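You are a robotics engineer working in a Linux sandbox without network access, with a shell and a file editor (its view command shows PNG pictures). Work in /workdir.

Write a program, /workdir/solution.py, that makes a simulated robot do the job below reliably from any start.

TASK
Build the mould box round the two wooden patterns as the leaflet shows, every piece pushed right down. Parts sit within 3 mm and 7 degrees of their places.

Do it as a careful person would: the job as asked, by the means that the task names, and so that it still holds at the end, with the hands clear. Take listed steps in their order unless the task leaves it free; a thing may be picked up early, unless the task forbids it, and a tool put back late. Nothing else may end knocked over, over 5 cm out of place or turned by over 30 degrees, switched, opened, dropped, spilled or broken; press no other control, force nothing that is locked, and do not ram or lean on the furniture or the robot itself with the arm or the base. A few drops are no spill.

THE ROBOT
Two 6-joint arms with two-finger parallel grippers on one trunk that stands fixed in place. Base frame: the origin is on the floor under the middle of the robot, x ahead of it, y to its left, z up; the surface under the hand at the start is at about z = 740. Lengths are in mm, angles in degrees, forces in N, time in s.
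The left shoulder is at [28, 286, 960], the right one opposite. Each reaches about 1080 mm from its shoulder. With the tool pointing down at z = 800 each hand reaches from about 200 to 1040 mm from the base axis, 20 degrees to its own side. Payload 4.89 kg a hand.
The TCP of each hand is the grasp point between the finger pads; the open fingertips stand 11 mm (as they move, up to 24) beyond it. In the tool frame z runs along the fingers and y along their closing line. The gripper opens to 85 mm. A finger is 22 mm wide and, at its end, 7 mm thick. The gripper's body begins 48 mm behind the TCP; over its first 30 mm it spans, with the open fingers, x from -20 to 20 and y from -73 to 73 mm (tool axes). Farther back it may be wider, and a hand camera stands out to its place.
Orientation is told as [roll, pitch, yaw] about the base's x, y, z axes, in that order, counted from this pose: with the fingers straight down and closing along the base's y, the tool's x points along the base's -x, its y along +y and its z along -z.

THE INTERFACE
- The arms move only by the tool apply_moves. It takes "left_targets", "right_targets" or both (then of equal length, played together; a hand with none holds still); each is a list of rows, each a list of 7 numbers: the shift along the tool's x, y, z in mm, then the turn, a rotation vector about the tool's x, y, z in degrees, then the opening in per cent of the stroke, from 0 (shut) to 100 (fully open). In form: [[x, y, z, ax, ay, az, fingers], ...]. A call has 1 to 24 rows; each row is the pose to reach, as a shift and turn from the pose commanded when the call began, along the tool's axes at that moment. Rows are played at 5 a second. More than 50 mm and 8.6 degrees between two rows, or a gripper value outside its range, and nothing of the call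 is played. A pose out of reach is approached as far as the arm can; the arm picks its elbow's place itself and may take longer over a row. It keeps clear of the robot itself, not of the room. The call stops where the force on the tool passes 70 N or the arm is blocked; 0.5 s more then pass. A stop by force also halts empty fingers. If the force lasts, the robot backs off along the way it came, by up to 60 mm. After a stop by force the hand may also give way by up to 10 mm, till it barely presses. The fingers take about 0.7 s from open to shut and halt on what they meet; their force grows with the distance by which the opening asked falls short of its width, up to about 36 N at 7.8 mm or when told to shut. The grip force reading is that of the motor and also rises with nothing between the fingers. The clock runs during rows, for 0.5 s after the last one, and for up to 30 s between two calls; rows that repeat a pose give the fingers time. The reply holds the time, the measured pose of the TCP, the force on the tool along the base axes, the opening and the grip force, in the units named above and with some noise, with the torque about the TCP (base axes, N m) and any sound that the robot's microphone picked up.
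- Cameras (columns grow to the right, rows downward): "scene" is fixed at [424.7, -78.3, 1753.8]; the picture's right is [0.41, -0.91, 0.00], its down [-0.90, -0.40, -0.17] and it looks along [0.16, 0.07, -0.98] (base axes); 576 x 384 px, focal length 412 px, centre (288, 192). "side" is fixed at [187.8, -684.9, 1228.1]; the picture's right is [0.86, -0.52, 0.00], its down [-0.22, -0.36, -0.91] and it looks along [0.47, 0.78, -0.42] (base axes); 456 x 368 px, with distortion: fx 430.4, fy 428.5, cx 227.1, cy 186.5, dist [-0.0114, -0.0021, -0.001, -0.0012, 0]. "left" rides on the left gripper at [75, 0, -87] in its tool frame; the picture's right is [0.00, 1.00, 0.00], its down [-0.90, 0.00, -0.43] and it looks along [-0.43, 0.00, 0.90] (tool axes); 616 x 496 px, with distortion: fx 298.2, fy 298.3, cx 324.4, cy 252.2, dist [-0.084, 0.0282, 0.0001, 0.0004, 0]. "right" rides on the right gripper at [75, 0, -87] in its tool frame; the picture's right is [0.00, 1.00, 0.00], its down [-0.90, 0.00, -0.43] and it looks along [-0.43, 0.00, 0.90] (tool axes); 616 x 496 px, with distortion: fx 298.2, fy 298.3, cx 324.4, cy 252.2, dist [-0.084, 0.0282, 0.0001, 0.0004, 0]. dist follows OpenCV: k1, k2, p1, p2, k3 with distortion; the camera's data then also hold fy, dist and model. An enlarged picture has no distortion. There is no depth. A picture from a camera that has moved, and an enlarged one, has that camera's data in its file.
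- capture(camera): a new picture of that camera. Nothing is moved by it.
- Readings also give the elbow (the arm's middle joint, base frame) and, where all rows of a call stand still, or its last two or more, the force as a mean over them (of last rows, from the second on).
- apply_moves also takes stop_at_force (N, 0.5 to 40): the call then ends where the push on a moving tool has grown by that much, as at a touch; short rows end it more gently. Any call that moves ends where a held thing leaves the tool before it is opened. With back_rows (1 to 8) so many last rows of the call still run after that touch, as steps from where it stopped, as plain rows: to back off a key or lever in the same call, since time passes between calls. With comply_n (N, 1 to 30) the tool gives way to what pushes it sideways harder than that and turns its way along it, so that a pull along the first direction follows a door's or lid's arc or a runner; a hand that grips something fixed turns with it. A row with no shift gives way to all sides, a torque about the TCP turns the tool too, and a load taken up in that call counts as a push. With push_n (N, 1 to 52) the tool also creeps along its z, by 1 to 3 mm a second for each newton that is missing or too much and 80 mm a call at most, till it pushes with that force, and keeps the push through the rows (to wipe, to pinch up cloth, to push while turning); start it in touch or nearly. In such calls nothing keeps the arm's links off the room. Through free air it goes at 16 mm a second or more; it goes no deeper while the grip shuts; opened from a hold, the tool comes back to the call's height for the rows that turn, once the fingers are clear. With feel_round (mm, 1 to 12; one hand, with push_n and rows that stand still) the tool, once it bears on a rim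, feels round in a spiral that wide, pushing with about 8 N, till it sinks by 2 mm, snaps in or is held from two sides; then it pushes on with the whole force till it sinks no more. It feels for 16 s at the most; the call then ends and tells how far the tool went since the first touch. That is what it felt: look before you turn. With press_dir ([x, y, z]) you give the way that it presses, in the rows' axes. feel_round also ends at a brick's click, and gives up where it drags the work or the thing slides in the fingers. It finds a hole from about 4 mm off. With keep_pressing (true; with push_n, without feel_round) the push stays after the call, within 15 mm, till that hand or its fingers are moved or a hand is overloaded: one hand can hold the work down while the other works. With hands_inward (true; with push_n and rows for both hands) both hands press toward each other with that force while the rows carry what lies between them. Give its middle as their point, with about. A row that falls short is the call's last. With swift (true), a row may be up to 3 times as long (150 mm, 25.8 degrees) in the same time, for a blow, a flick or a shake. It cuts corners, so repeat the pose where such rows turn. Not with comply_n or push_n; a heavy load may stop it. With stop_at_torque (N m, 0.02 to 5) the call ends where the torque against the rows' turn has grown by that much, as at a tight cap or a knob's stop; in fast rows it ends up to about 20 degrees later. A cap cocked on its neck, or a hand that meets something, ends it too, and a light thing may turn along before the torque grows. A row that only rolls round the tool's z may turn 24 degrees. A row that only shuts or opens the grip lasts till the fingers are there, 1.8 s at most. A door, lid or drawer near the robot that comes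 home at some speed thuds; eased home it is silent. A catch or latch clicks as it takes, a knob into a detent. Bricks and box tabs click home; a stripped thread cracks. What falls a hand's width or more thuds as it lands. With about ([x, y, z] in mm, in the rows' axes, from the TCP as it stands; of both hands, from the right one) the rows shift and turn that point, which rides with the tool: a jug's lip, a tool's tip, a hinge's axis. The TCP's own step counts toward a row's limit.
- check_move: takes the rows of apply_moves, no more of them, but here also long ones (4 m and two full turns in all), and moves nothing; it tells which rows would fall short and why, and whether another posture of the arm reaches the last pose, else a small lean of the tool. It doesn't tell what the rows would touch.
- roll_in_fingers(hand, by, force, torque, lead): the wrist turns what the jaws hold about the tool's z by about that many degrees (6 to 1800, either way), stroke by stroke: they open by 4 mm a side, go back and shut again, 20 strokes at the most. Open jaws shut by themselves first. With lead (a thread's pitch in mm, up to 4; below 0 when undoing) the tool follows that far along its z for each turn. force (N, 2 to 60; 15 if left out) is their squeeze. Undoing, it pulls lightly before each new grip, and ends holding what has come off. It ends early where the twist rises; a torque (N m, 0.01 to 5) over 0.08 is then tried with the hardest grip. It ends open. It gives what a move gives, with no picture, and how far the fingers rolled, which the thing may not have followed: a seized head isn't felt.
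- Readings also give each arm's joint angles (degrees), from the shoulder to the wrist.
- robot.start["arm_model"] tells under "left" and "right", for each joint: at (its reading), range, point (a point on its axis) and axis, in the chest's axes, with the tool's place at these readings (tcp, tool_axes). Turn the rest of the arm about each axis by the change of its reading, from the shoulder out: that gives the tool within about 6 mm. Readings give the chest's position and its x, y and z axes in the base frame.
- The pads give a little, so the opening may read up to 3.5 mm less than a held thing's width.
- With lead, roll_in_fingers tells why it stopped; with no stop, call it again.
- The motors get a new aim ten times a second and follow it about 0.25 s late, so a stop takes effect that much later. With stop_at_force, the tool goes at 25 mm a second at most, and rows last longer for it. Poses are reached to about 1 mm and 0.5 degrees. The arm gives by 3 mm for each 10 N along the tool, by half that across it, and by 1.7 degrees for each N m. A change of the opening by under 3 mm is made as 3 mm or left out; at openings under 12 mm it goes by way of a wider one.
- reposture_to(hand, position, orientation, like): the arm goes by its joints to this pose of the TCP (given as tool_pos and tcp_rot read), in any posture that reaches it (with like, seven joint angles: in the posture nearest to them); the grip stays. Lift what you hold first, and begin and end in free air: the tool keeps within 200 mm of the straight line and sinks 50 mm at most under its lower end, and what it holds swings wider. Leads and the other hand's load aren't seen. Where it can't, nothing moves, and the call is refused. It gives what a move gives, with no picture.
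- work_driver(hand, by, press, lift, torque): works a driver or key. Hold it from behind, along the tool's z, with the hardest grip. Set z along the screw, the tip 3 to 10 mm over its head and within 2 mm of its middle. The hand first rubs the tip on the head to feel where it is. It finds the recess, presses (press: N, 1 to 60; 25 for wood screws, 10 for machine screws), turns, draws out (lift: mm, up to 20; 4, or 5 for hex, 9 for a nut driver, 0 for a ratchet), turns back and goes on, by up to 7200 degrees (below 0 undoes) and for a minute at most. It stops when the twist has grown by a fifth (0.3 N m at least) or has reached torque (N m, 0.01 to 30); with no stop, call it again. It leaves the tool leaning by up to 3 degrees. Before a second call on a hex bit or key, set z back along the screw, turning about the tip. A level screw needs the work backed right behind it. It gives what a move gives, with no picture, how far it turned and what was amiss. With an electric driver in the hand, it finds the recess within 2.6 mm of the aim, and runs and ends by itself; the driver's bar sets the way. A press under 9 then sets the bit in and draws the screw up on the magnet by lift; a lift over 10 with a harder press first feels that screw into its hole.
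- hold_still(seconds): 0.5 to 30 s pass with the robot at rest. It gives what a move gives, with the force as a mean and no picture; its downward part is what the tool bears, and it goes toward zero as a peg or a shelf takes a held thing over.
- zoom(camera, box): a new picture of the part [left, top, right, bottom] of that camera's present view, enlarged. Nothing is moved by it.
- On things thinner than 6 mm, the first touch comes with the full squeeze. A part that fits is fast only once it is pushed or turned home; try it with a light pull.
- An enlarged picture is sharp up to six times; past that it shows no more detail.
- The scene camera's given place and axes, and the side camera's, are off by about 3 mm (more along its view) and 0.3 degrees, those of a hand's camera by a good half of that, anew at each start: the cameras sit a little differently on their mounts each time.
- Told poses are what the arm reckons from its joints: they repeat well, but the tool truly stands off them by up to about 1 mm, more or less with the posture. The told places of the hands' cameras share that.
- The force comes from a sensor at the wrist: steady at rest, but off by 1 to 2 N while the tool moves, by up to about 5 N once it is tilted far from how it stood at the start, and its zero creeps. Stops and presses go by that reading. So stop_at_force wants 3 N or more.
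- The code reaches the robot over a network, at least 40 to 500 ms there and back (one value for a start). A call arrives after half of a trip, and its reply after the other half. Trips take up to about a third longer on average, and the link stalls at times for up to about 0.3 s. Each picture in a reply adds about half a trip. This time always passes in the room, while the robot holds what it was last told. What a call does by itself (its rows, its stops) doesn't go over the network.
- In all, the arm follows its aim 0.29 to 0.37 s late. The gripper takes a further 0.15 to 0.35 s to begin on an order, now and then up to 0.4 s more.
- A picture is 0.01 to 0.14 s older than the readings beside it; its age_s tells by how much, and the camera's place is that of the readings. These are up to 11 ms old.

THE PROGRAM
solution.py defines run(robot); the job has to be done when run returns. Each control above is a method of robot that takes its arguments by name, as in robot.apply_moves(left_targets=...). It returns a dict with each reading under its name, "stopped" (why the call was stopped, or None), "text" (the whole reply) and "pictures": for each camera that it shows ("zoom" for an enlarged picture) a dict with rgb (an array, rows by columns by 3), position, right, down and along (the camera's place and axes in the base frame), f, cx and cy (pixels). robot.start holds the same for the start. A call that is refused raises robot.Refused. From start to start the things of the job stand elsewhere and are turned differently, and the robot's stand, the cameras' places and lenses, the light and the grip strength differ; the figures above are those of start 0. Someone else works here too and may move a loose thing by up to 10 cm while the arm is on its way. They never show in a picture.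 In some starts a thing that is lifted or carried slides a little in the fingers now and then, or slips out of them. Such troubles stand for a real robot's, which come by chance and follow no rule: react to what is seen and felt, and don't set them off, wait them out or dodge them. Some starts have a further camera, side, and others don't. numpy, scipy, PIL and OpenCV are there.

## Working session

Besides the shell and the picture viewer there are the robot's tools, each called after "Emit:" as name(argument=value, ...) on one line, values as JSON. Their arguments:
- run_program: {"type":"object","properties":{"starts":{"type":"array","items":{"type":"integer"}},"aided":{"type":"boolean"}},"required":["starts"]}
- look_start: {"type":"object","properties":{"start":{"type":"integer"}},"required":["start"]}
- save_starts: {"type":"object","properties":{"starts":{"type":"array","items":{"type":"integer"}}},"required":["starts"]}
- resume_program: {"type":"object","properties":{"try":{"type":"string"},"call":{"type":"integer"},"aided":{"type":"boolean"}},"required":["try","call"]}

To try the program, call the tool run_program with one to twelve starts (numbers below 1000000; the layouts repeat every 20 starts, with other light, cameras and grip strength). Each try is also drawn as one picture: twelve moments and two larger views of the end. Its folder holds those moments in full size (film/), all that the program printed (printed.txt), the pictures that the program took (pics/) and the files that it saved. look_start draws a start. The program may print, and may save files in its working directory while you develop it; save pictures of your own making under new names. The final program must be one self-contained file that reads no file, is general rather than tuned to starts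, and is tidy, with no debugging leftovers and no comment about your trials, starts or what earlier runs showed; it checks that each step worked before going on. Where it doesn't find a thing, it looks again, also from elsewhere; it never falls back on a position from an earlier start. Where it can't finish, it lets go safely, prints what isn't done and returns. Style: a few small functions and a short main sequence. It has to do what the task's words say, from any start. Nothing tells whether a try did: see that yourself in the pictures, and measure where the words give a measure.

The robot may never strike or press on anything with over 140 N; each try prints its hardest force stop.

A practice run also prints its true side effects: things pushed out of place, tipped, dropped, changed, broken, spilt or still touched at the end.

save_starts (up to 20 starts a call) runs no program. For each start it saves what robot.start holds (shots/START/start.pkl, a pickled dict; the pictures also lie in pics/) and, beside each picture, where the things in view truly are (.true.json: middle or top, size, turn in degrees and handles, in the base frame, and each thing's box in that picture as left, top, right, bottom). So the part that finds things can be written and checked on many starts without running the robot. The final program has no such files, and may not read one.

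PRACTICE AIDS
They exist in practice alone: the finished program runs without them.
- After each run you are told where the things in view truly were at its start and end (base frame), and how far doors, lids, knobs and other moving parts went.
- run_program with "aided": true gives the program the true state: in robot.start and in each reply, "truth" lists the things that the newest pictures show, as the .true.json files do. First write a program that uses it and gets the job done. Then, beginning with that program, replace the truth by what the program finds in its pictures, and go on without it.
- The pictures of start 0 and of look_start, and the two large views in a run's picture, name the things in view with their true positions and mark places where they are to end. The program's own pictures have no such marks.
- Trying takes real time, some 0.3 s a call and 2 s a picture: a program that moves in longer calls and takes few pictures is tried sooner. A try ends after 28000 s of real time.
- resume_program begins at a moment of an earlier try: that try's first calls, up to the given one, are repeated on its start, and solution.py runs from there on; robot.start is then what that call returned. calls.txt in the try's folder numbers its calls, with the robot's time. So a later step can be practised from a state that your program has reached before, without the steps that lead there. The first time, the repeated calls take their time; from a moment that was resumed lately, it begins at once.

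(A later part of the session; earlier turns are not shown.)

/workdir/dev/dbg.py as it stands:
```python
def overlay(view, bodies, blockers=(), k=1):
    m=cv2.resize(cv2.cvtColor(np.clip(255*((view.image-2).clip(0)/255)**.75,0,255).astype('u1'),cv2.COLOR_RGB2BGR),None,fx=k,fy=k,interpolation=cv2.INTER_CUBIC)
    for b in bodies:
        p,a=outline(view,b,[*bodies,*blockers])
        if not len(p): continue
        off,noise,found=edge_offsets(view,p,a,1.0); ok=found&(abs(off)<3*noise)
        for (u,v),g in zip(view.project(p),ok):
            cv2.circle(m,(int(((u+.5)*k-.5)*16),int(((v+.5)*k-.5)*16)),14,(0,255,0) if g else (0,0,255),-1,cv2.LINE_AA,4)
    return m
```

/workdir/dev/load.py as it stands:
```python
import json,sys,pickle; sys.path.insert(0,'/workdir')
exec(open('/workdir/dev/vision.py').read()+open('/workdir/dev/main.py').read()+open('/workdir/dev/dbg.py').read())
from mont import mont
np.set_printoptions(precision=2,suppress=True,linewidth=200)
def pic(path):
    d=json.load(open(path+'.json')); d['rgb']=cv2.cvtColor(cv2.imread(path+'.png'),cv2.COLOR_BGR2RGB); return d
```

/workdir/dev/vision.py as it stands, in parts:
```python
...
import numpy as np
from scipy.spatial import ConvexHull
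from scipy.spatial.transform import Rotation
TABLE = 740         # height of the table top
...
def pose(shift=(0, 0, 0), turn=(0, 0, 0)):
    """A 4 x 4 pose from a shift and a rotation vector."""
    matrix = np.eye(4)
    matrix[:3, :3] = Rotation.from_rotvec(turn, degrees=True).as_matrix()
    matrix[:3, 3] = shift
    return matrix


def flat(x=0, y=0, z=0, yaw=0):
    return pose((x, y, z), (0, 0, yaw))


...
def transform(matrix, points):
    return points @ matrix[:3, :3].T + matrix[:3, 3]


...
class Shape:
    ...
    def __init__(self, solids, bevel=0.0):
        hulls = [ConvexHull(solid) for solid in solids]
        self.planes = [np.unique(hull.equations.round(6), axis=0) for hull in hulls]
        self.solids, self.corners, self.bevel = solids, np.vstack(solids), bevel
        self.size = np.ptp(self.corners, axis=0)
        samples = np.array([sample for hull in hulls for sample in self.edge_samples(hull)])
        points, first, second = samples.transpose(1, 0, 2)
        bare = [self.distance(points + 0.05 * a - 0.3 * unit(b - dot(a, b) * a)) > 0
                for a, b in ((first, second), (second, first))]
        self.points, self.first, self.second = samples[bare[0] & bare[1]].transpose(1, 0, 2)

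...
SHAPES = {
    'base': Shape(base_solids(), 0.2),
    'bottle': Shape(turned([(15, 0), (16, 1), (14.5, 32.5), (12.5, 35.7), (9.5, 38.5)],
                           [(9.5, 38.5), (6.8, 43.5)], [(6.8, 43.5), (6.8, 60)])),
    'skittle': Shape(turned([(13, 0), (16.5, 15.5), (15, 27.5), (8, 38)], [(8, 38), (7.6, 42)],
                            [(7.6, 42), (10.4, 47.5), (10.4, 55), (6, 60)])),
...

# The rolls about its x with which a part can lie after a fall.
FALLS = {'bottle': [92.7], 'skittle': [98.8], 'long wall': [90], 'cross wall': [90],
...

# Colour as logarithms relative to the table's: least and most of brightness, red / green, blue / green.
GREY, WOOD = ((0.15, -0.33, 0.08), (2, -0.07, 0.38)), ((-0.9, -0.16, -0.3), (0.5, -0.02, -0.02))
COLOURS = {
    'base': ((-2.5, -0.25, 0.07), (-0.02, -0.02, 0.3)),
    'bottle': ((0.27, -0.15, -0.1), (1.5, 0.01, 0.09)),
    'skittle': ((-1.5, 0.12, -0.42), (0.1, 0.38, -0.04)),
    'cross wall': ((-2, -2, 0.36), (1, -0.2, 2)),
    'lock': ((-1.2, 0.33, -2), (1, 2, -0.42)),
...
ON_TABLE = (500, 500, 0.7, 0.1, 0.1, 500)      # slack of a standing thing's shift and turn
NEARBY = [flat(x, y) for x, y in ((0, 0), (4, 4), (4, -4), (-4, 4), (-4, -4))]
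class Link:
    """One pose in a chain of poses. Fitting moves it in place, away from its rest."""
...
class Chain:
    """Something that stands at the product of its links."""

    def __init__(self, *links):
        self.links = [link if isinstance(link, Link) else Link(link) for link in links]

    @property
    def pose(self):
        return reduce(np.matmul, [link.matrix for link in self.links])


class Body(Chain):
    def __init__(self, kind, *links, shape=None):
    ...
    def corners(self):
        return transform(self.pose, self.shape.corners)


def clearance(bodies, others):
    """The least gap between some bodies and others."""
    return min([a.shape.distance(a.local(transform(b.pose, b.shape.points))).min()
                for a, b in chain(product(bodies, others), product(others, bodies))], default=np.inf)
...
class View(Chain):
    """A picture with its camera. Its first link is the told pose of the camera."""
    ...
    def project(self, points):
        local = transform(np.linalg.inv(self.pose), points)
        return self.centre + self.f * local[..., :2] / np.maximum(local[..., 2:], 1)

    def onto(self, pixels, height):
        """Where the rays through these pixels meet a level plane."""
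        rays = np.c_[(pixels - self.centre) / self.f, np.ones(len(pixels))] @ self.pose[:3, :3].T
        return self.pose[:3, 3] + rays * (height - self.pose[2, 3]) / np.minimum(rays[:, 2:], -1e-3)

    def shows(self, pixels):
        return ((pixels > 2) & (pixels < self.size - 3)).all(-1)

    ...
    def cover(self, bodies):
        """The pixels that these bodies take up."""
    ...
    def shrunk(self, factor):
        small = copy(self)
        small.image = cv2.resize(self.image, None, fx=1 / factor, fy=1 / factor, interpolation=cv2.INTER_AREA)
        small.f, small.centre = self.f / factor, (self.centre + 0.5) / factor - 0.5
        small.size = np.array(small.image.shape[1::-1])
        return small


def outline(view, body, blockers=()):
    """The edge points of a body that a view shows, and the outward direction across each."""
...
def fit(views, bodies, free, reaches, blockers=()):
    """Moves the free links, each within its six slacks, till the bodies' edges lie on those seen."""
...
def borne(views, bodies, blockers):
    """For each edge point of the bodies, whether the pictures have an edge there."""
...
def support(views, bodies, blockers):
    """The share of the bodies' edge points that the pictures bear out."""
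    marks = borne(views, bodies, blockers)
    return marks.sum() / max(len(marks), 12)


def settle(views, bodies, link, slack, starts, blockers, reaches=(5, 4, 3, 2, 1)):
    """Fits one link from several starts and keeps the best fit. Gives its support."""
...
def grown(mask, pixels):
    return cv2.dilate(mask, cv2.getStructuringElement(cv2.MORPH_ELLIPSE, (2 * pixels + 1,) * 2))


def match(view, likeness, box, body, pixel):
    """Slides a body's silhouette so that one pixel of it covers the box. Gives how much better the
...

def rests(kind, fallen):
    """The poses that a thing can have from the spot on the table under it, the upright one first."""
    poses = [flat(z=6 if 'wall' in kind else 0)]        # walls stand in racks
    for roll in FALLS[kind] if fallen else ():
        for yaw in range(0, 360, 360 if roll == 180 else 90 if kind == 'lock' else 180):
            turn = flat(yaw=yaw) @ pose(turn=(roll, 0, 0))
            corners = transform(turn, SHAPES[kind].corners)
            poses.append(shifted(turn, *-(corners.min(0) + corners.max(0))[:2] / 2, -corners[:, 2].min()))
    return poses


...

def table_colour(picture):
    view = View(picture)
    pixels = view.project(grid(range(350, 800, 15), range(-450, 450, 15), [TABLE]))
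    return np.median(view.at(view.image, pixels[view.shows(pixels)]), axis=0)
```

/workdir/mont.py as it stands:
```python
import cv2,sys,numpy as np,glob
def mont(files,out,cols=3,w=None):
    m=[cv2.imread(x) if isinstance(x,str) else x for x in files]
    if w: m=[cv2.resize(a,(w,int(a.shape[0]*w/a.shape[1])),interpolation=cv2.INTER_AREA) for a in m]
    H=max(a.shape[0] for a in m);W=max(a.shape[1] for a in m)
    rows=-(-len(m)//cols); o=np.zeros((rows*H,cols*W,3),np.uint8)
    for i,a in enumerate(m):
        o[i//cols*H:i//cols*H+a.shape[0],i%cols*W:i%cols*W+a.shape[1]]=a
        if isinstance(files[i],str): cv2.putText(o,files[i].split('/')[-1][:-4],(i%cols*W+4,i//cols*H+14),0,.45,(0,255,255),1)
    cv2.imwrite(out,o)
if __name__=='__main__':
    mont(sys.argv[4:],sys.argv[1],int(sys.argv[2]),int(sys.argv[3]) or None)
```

View /tmp/m.jpg

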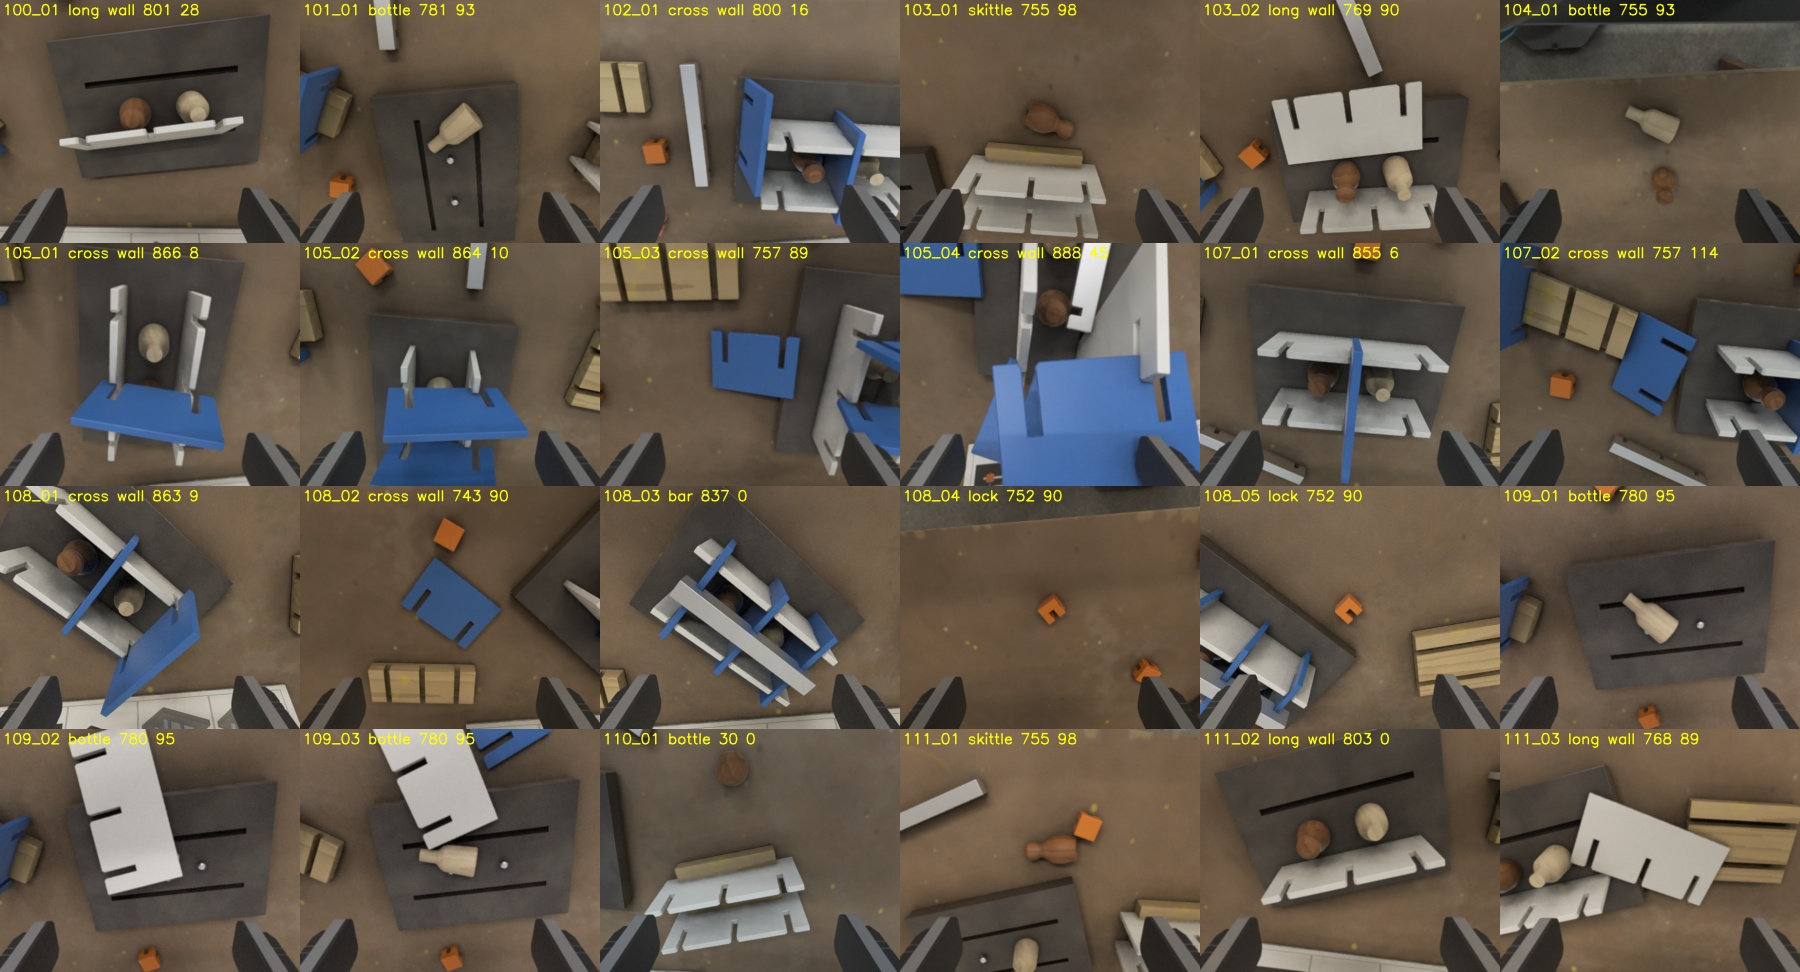

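```bash
cd /workdir && cp dev/vision.py dev/vision_v2.py && cp dev/main.py dev/main_v2.py && python3 - <<'E'
p='dev/vision.py'; s=open(p).read()
a=s.index('# The rolls about its x'); b=s.index('# Colour as logarithms')
s=s[:a]+s[b:]
s=s.replace("from scipy.spatial import ConvexHull","from scipy.optimize import differential_evolution\nfrom scipy.spatial import ConvexHull")
s=s.replace("        self.size = np.ptp(self.corners, axis=0)\n","        self.size = np.ptp(self.corners, axis=0)\n        self.middle = self.corners.min(0) + self.size / 2\n")
s=s.replace('''        return transform(self.pose, self.shape.corners)
''','''        return transform(self.pose, self.shape.corners)

    @property
    def middle(self):
        return transform(self.pose, self.shape.middle)
''')
a=s.index('def rests('); b=s.index('def table_colour')
new='''def patches(view, kind, known):
    """A coarse copy of a view, its likeness to a kind apart from the known things, and the boxes round its patches."""
    size = SHAPES[kind].size
    small = view.shrunk(max(1, round(max(size[0] / 90, 0.8) / view.pixel)))
    alike = [body for body in known if body.kind in ('hand', 'leaflet') or COLOURS[body.kind] == COLOURS[kind]]
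    likeness = (small.likeness(kind) * (1 - grown(small.cover(alike), 1))).astype(np.float32)
    mask = cv2.morphologyEx((likeness > 0.4).astype(np.uint8), cv2.MORPH_OPEN, np.ones((2, 2)))
    places = small.onto(np.argwhere(mask)[:, ::-1], TABLE)
    mask[mask > 0] = (abs(places[:, :2] - (590, 0)) < (400, 600)).all(1)
    return small, likeness, [np.array(cv2.boundingRect(patch))
                             for patch in cv2.findContours(grown(mask, 2), cv2.RETR_EXTERNAL, cv2.CHAIN_APPROX_NONE)[0]
                             if cv2.contourArea(patch) * small.pixel ** 2 > size[0] * max(size[1], 20) / 4]


def search(view, likeness, box, kind):
    """The place in a box of pixels and the turn at which a standing thing suits best: the rating and the body."""
    pixel, foot = box[:2] + box[2:] // 2, TABLE + 6 * ('wall' in kind)      # walls stand in racks
    level = TABLE + min(SHAPES[kind].middle[2], 35)
    yaws = {'leaflet': range(-135, -45, 2), 'lock': range(0, 90, 6), 'bottle': [0], 'skittle': [0]}
    for _ in range(3):
        place = view.onto(pixel[None], level)[0, :2]
        hits = [(*match(view, likeness, box, Body(kind, flat(*place, foot, yaw)), pixel), yaw)
                for yaw in yaws.get(kind, range(0, 180, 3))]
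        (rating, pixel, yaw), last = max(hits, key=lambda hit: hit[0]), pixel
        if abs(pixel - last).max() < 4:
            break
    return rating, Body(kind, flat(*view.onto(pixel[None], level)[0, :2], foot, yaw))


def find(view, kind, known):
    """Yields what may be standing things of a kind in a view, besides the known ones, the likeliest first."""
    small, likeness, boxes = patches(view, kind, known)
    for rating, body in sorted((search(small, likeness, box, kind) for box in boxes), key=lambda hit: -hit[0]):
        if rating > 0.3:
            settle([view], [body], body.links[0], ON_TABLE, NEARBY, known, small.pixel * np.array([3, 2, 1.5, 1, 0.7]))
            yield body


def guess(views, kind, known, place, seed):
    """The pose near a place, any way up, in which a thing best fills its colour's patches in several views."""
    corners, gains = SHAPES[kind].corners - SHAPES[kind].middle, {}
    for view in views:
        small, likeness, _ = patches(view, kind, known)
        gains[small] = likeness - (1 - likeness) * (1 - small.cover([body for body in known if body.kind != 'base']))

    def loss(values):
        points = transform(pose(values[:3], values[3:]), corners)
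        total = max(0, TABLE - points[:, 2].min()) ** 2
        for small, gain in gains.items():
            hull = cv2.convexHull((16 * small.project(points)).astype(np.int32))
            total -= gain[cv2.fillConvexPoly(np.zeros(gain.shape, np.uint8), hull, 1, shift=4) > 0].sum()
        return total

    bounds = [*zip(place[:2] - 45, place[:2] + 45), (TABLE, TABLE + 140), *[(-180, 180)] * 3]
    values = differential_evolution(loss, bounds, seed=seed, maxiter=80, polish=False).x
    return pose(values[:3], values[3:]) @ pose(-SHAPES[kind].middle)


def refine(views, kind, rough, known):
    """Fits a thing from a rough pose and from its turns that have much the same outline. Gives the best."""
    shape, bodies = SHAPES[kind], []
    for turn in Rotation.create_group('O'):
        if abs(abs(turn.apply(shape.size)) - shape.size).max() < 7:
            place = flat(*transform(rough, shape.middle))
            way = rough @ pose(shape.middle, turn.as_rotvec(degrees=True)) @ pose(-shape.middle)
            bodies.append(Body(kind, place, np.linalg.inv(place) @ way))
            fit(views, bodies[-1:], {bodies[-1].links[0]: (10,) * 6}, (5, 4, 3, 2, 1.5, 1), known)
    return max(bodies, key=lambda body: (borne(views, [body], known) - 0.6).sum())


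'''
s=s[:a]+new+s[b:]
s=s.replace('''    def shows(self, pixels):''','''    @property
    def pixel(self):
        """The width of a pixel on the table."""
        return np.linalg.norm(self.onto(self.size[None] / 2, TABLE) - self.pose[:3, 3]) / self.f

    def shows(self, pixels):''')
open(p,'w').write(s)
E
cat > dev/t_fall.py <<'E'
exec(open('/workdir/dev/load.py').read())
import glob,time
def load(f):
    d=pickle.load(open(f,'rb'))
    views=[View(p,Link(e),table=t) for p,e,t,s,tool in d['views']]
    known=[Body(k,p) for k,p in d['box']]
    return d,views,known
if __name__=='__main__':
  ims=[]
  for f in sorted(glob.glob('falls/%s*.pkl'%(sys.argv[1] if len(sys.argv)>1 else ''))):
    d,views,known=load(f); t=d['new'][0]; kind=d['kind']
    if t['centre'][2]<700 or f[6:12] in('105_04','109_02'): continue
    views=views[1:]; t0=time.time(); out=[]
    place=np.array(t['centre'])+(15,-15,0)
    for seed in range(3):
        g=guess(views,kind,known,place,seed); t1=time.time()
        b=refine(views,kind,g,known); out.append((support(views,[b],known),b,g))
    s,b,g=max(out,key=lambda o:o[0])
    print(f[6:12],kind,'sup',np.array([o[0] for o in out]),'guess err',np.array([np.linalg.norm(Body(kind,o[2]).middle-t['centre']) for o in out]).round(0),'err',(b.middle-t['centre']).round(1),'tilt',round(np.degrees(np.arccos(b.pose[2,2]))),t['tilt'],'%.1fs %.1fs'%((time.time()-t0)/3,time.time()-t1),flush=True)
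    ims.append(np.hstack([overlay(v,[b],known) for v in views]))
  mont(ims,'/tmp/m.jpg',3,640)
E
python3 -c "import scipy; print(scipy.__version__)"; python3 dev/t_fall.py
```

```text
1.16.1
100_01 long wall sup [0.72 0.72 0.73] guess err [1. 2. 2.] err [ 0.4  1.2 -2.1] tilt 28 28 0.9s 0.2s
101_01 bottle sup [0.69 0.65 0.69] guess err [4. 4. 3.] err [1.1 2.  2. ] tilt 92 93 1.8s 0.2s
102_01 cross wall sup [0.93 0.94 0.93] guess err [4. 5. 4.] err [-1.6  1.1  2.8] tilt 16 16 1.0s 0.2s
103_01 skittle sup [0.88 0.88 0.89] guess err [2. 2. 2.] err [ 0.9  0.6 -0. ] tilt 96 98 1.6s 0.2s
103_02 long wall sup [0.94 0.93 0.93] guess err [2. 3. 3.] err [-0.6  1.1  0.1] tilt 90 90 0.6s 0.2s
104_01 bottle sup [0.63 0.63 0.6 ] guess err [2. 2. 2.] err [-1.2  0.9 -1.8] tilt 134 93 2.2s 0.2s
105_01 cross wall sup [0.97 0.97 0.97] guess err [1. 2. 1.] err [-1.   0.6 -0.1] tilt 8 8 1.1s 0.2s
105_02 cross wall sup [0.31 0.29 0.3 ] guess err [23. 21. 20.] err [22.5 -4.2 -9.6] tilt 115 10 0.7s 0.2s
105_03 cross wall sup [0.78 0.77 0.77] guess err [2. 1. 1.] err [-0.5  1.   1.1] tilt 89 89 0.7s 0.2s
107_01 cross wall sup [0.46 0.36 0.25] guess err [21. 27. 10.] err [-13.    2.3 -15.3] tilt 81 6 1.2s 0.2s
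107_02 cross wall sup [0.92 0.92 0.92] guess err [1. 2. 1.] err [-0.9 -0.4  1.1] tilt 114 114 0.8s 0.2s
108_01 cross wall sup [0.45 0.92 0.92] guess err [20.  2.  2.] err [-0.5  0.8 -0.8] tilt 9 9 0.9s 0.2s
108_02 cross wall sup [0.85 0.85 0.84] guess err [1. 2. 2.] err [-0.4  1.1  0.1] tilt 90 90 0.7s 0.2s
108_03 bar sup [0.97 0.99 0.44] guess err [ 2.  2. 21.] err [ 0.7  0.1 -0.4] tilt 1 0 1.3s 0.4s
108_04 lock sup [0.99 0.99 0.99] guess err [3. 3. 2.] err [0.1 0.5 0. ] tilt 91 90 2.8s 1.1s
108_05 lock sup [0.98 0.98 0.98] guess err [2. 3. 2.] err [-0.3 -0.9 -0.5] tilt 90 90 3.1s 1.2s
109_01 bottle sup [0.79 0.78 0.79] guess err [6. 5. 6.] err [ 1.1 -1.  -3.9] tilt 99 95 1.9s 0.2s
109_03 bottle sup [0.78 0.68 0.78] guess err [6. 8. 7.] err [ 0.7 -1.  -3.3] tilt 94 95 2.5s 0.2s
111_01 skittle sup [0.94 0.93 0.93] guess err [4. 3. 3.] err [-1.1  0.8 -0.3] tilt 97 98 2.1s 0.2s
111_02 long wall sup [0.67 0.69 0.68] guess err [5. 5. 5.] err [-0.4 -0.2  0.6] tilt 0 0 0.8s 0.2s
111_03 long wall sup [0.87 0.87 0.88] guess err [1. 1. 2.] err [-1.3 -0.4  0.4] tilt 89 89 0.7s 0.2s
```

View /tmp/m.jpg

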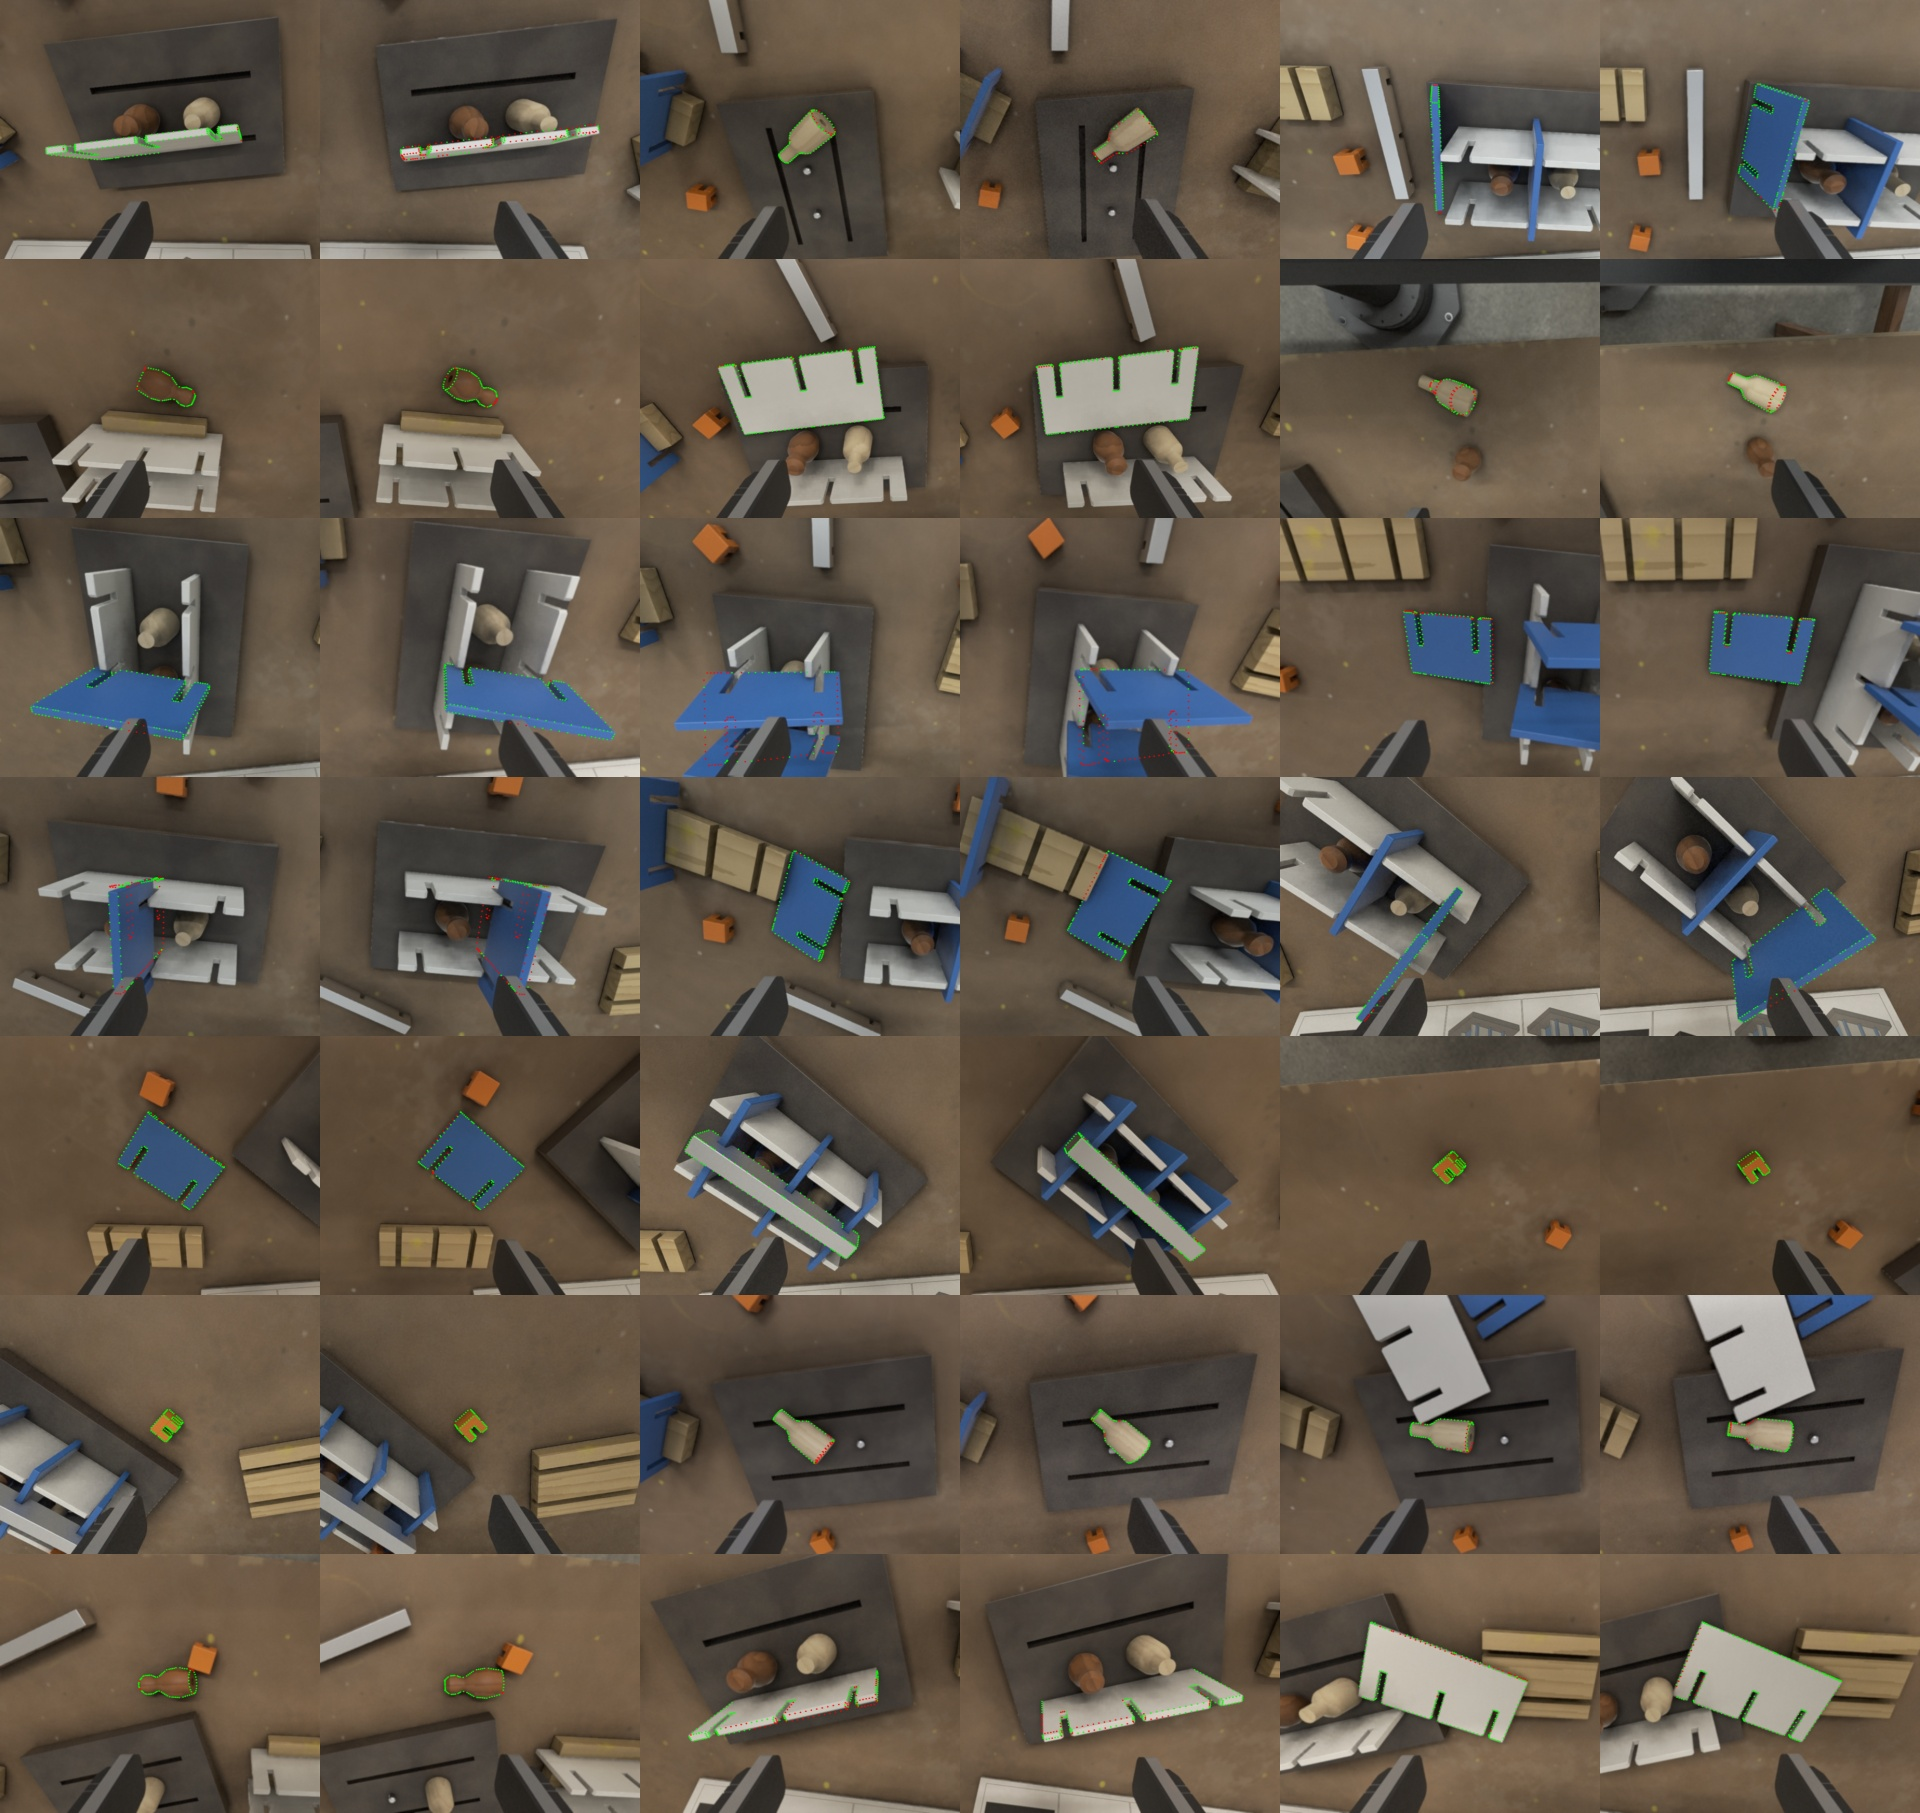

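```bash
cd /workdir && cat > dev/lg.sh <<'E'
#!/bin/bash
# lg.sh run start from to
awk -v a=$3 -v b=$4 '{n=substr($1,2)+0} n>=a&&n<=b' /workdir/runs/$1_start$2/log.txt | sed 's/  */ /g; s/cams.*support/sup/; s/ T \[[^]]*\]//; s/stop_at_force/saf/' | cut -c1-${5:-190}
E
chmod +x dev/lg.sh; dev/lg.sh 022 105 186 222 | grep -v "^\[[0-9 s]*\] [lr] [0-9]* \["; ls runs/022_start105 | grep dbg | sed -n '44,56p' | tr '\n' ' '
```

```text
[192 316s] -- regrip 
[195 323s] -- fetch 
[195 323s] -- pick 
[198 331s] found cross wall [ 492.82 -162.97 745.89 -0.06 -0.02 0.83] support 0.83 50
[198 331s] found cross wall [ 495.01 -254.62 745.9 -0.05 -0. 0.81] support 0.92 51
[198 331s] found cross wall [184.53 423.8 742.92 90. 0.01 39.39] support 0.39 52
[198 331s] found cross wall [ 209.07 -337.63 745.87 0.04 -0. 133.65] support 0.51 53
[201 337s] found cross wall [ 493.41 -259.41 746.18 -0.11 -0.05 1.08] support 1.00 54
[201 337s] found cross wall [ 491.77 -167.05 745.81 -0.04 -0.06 1.09] support 0.93 55
[201 338s] found cross wall [ 491.77 -167.05 745.81 -0.04 -0.06 1.09] support 0.93 56
[201 338s] found lock [ 488.65 -374.57 739.89 -0.04 0. 18.1 ] support 0.86 
[201 338s] found lock [ 629.35 -332.75 739.36 -0.02 0.05 78.64] support 0.90 
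[201 339s] found cross rack [ 492.96 -213.41 738.91 -0.03 -0. 91. ] support 0.96 
[201 339s] take right [ 493.41 -259.41 746.18 -0.11 -0.05 1.08] ['cross wall', 'lock', 'lock', 'cross rack']
[204 344s] r 2 {'saf': 10} [493.3, -258.9, 873.4] [0.0, 0.0, 0.9] F [-0.1, -0.4, 0.4] gap 18.0 
[206 346s] r 2 {'saf': 8} [493.0, -260.1, 851.2] [0.0, 0.0, 0.9] F [0.7, -0.1, 0.4] gap 18.0 
[207 348s] r 2 {'saf': 8} [493.1, -259.1, 823.9] [0.0, 0.0, 1.4] F [1.2, -0.4, 0.3] gap 18.0 
[208 349s] took 57 [ 493.21 -259.44 746. 0. 0. 1.05] support 1.0 tool [ 493.18 -259.18 823.78 0. -0. -23.69]
[209 351s] r 2 {'saf': 25} [492.5, -258.8, 843.3] [0.0, 0.0, 1.4] F [0.7, -0.3, -0.9] gap 5.9 
[216 374s] found base [ 488.47 -333.56 740.29 0. 0.02 122.68] support 0.20 58
[216 375s] found base [605.01 -12.76 739.6 -0.07 -0. 174.9 ] support 0.34 59
[216 376s] TROUBLE in track_box the box is not to be seen
[216 376s] measure 60 off None base [604.78 -8.71 740.06 -0.01 0.05 -5.06] hold [0. 0. 0. 0. 0. 0.] part-seat [ 0.75 0.75 113.03 0.45 0.08 -0.04] sup [0.42 0.44 0.32 0.54]
[216 376s] -- withdraw 
[219 399s] r 2 {'saf': 35} [604.9, -7.9, 957.0] [0.5, 0.2, 84.9] F [-2.9, 0.3, -0.8] gap 5.9 
[219 399s] -- put_back NOTE
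[221 412s] r 5 {'saf': 10} [494.0, -259.6, 863.3] [-0.2, -0.3, 1.2] F [1.0, -0.2, 0.0] gap 5.9 
[222 416s] r 16 {'saf': 8} [493.6, -259.7, 823.6] [-0.3, -0.2, 1.2] F [0.3, -0.3, 1.5] gap 5.9 STOP row 16 (right hand): force 
dbg_044_find_crosswall.jpg dbg_045_find_crosswall.jpg dbg_046_find_crosswall.jpg dbg_047_find_crosswall.jpg dbg_048_find_crosswall.jpg dbg_049_take_crosswall.jpg dbg_050_find_crosswall.jpg dbg_051_find_crosswall.jpg dbg_052_find_crosswall.jpg dbg_053_find_crosswall.jpg dbg_054_find_crosswall.jpg dbg_055_find_crosswall.jpg dbg_056_find_crosswall.jpg 
```

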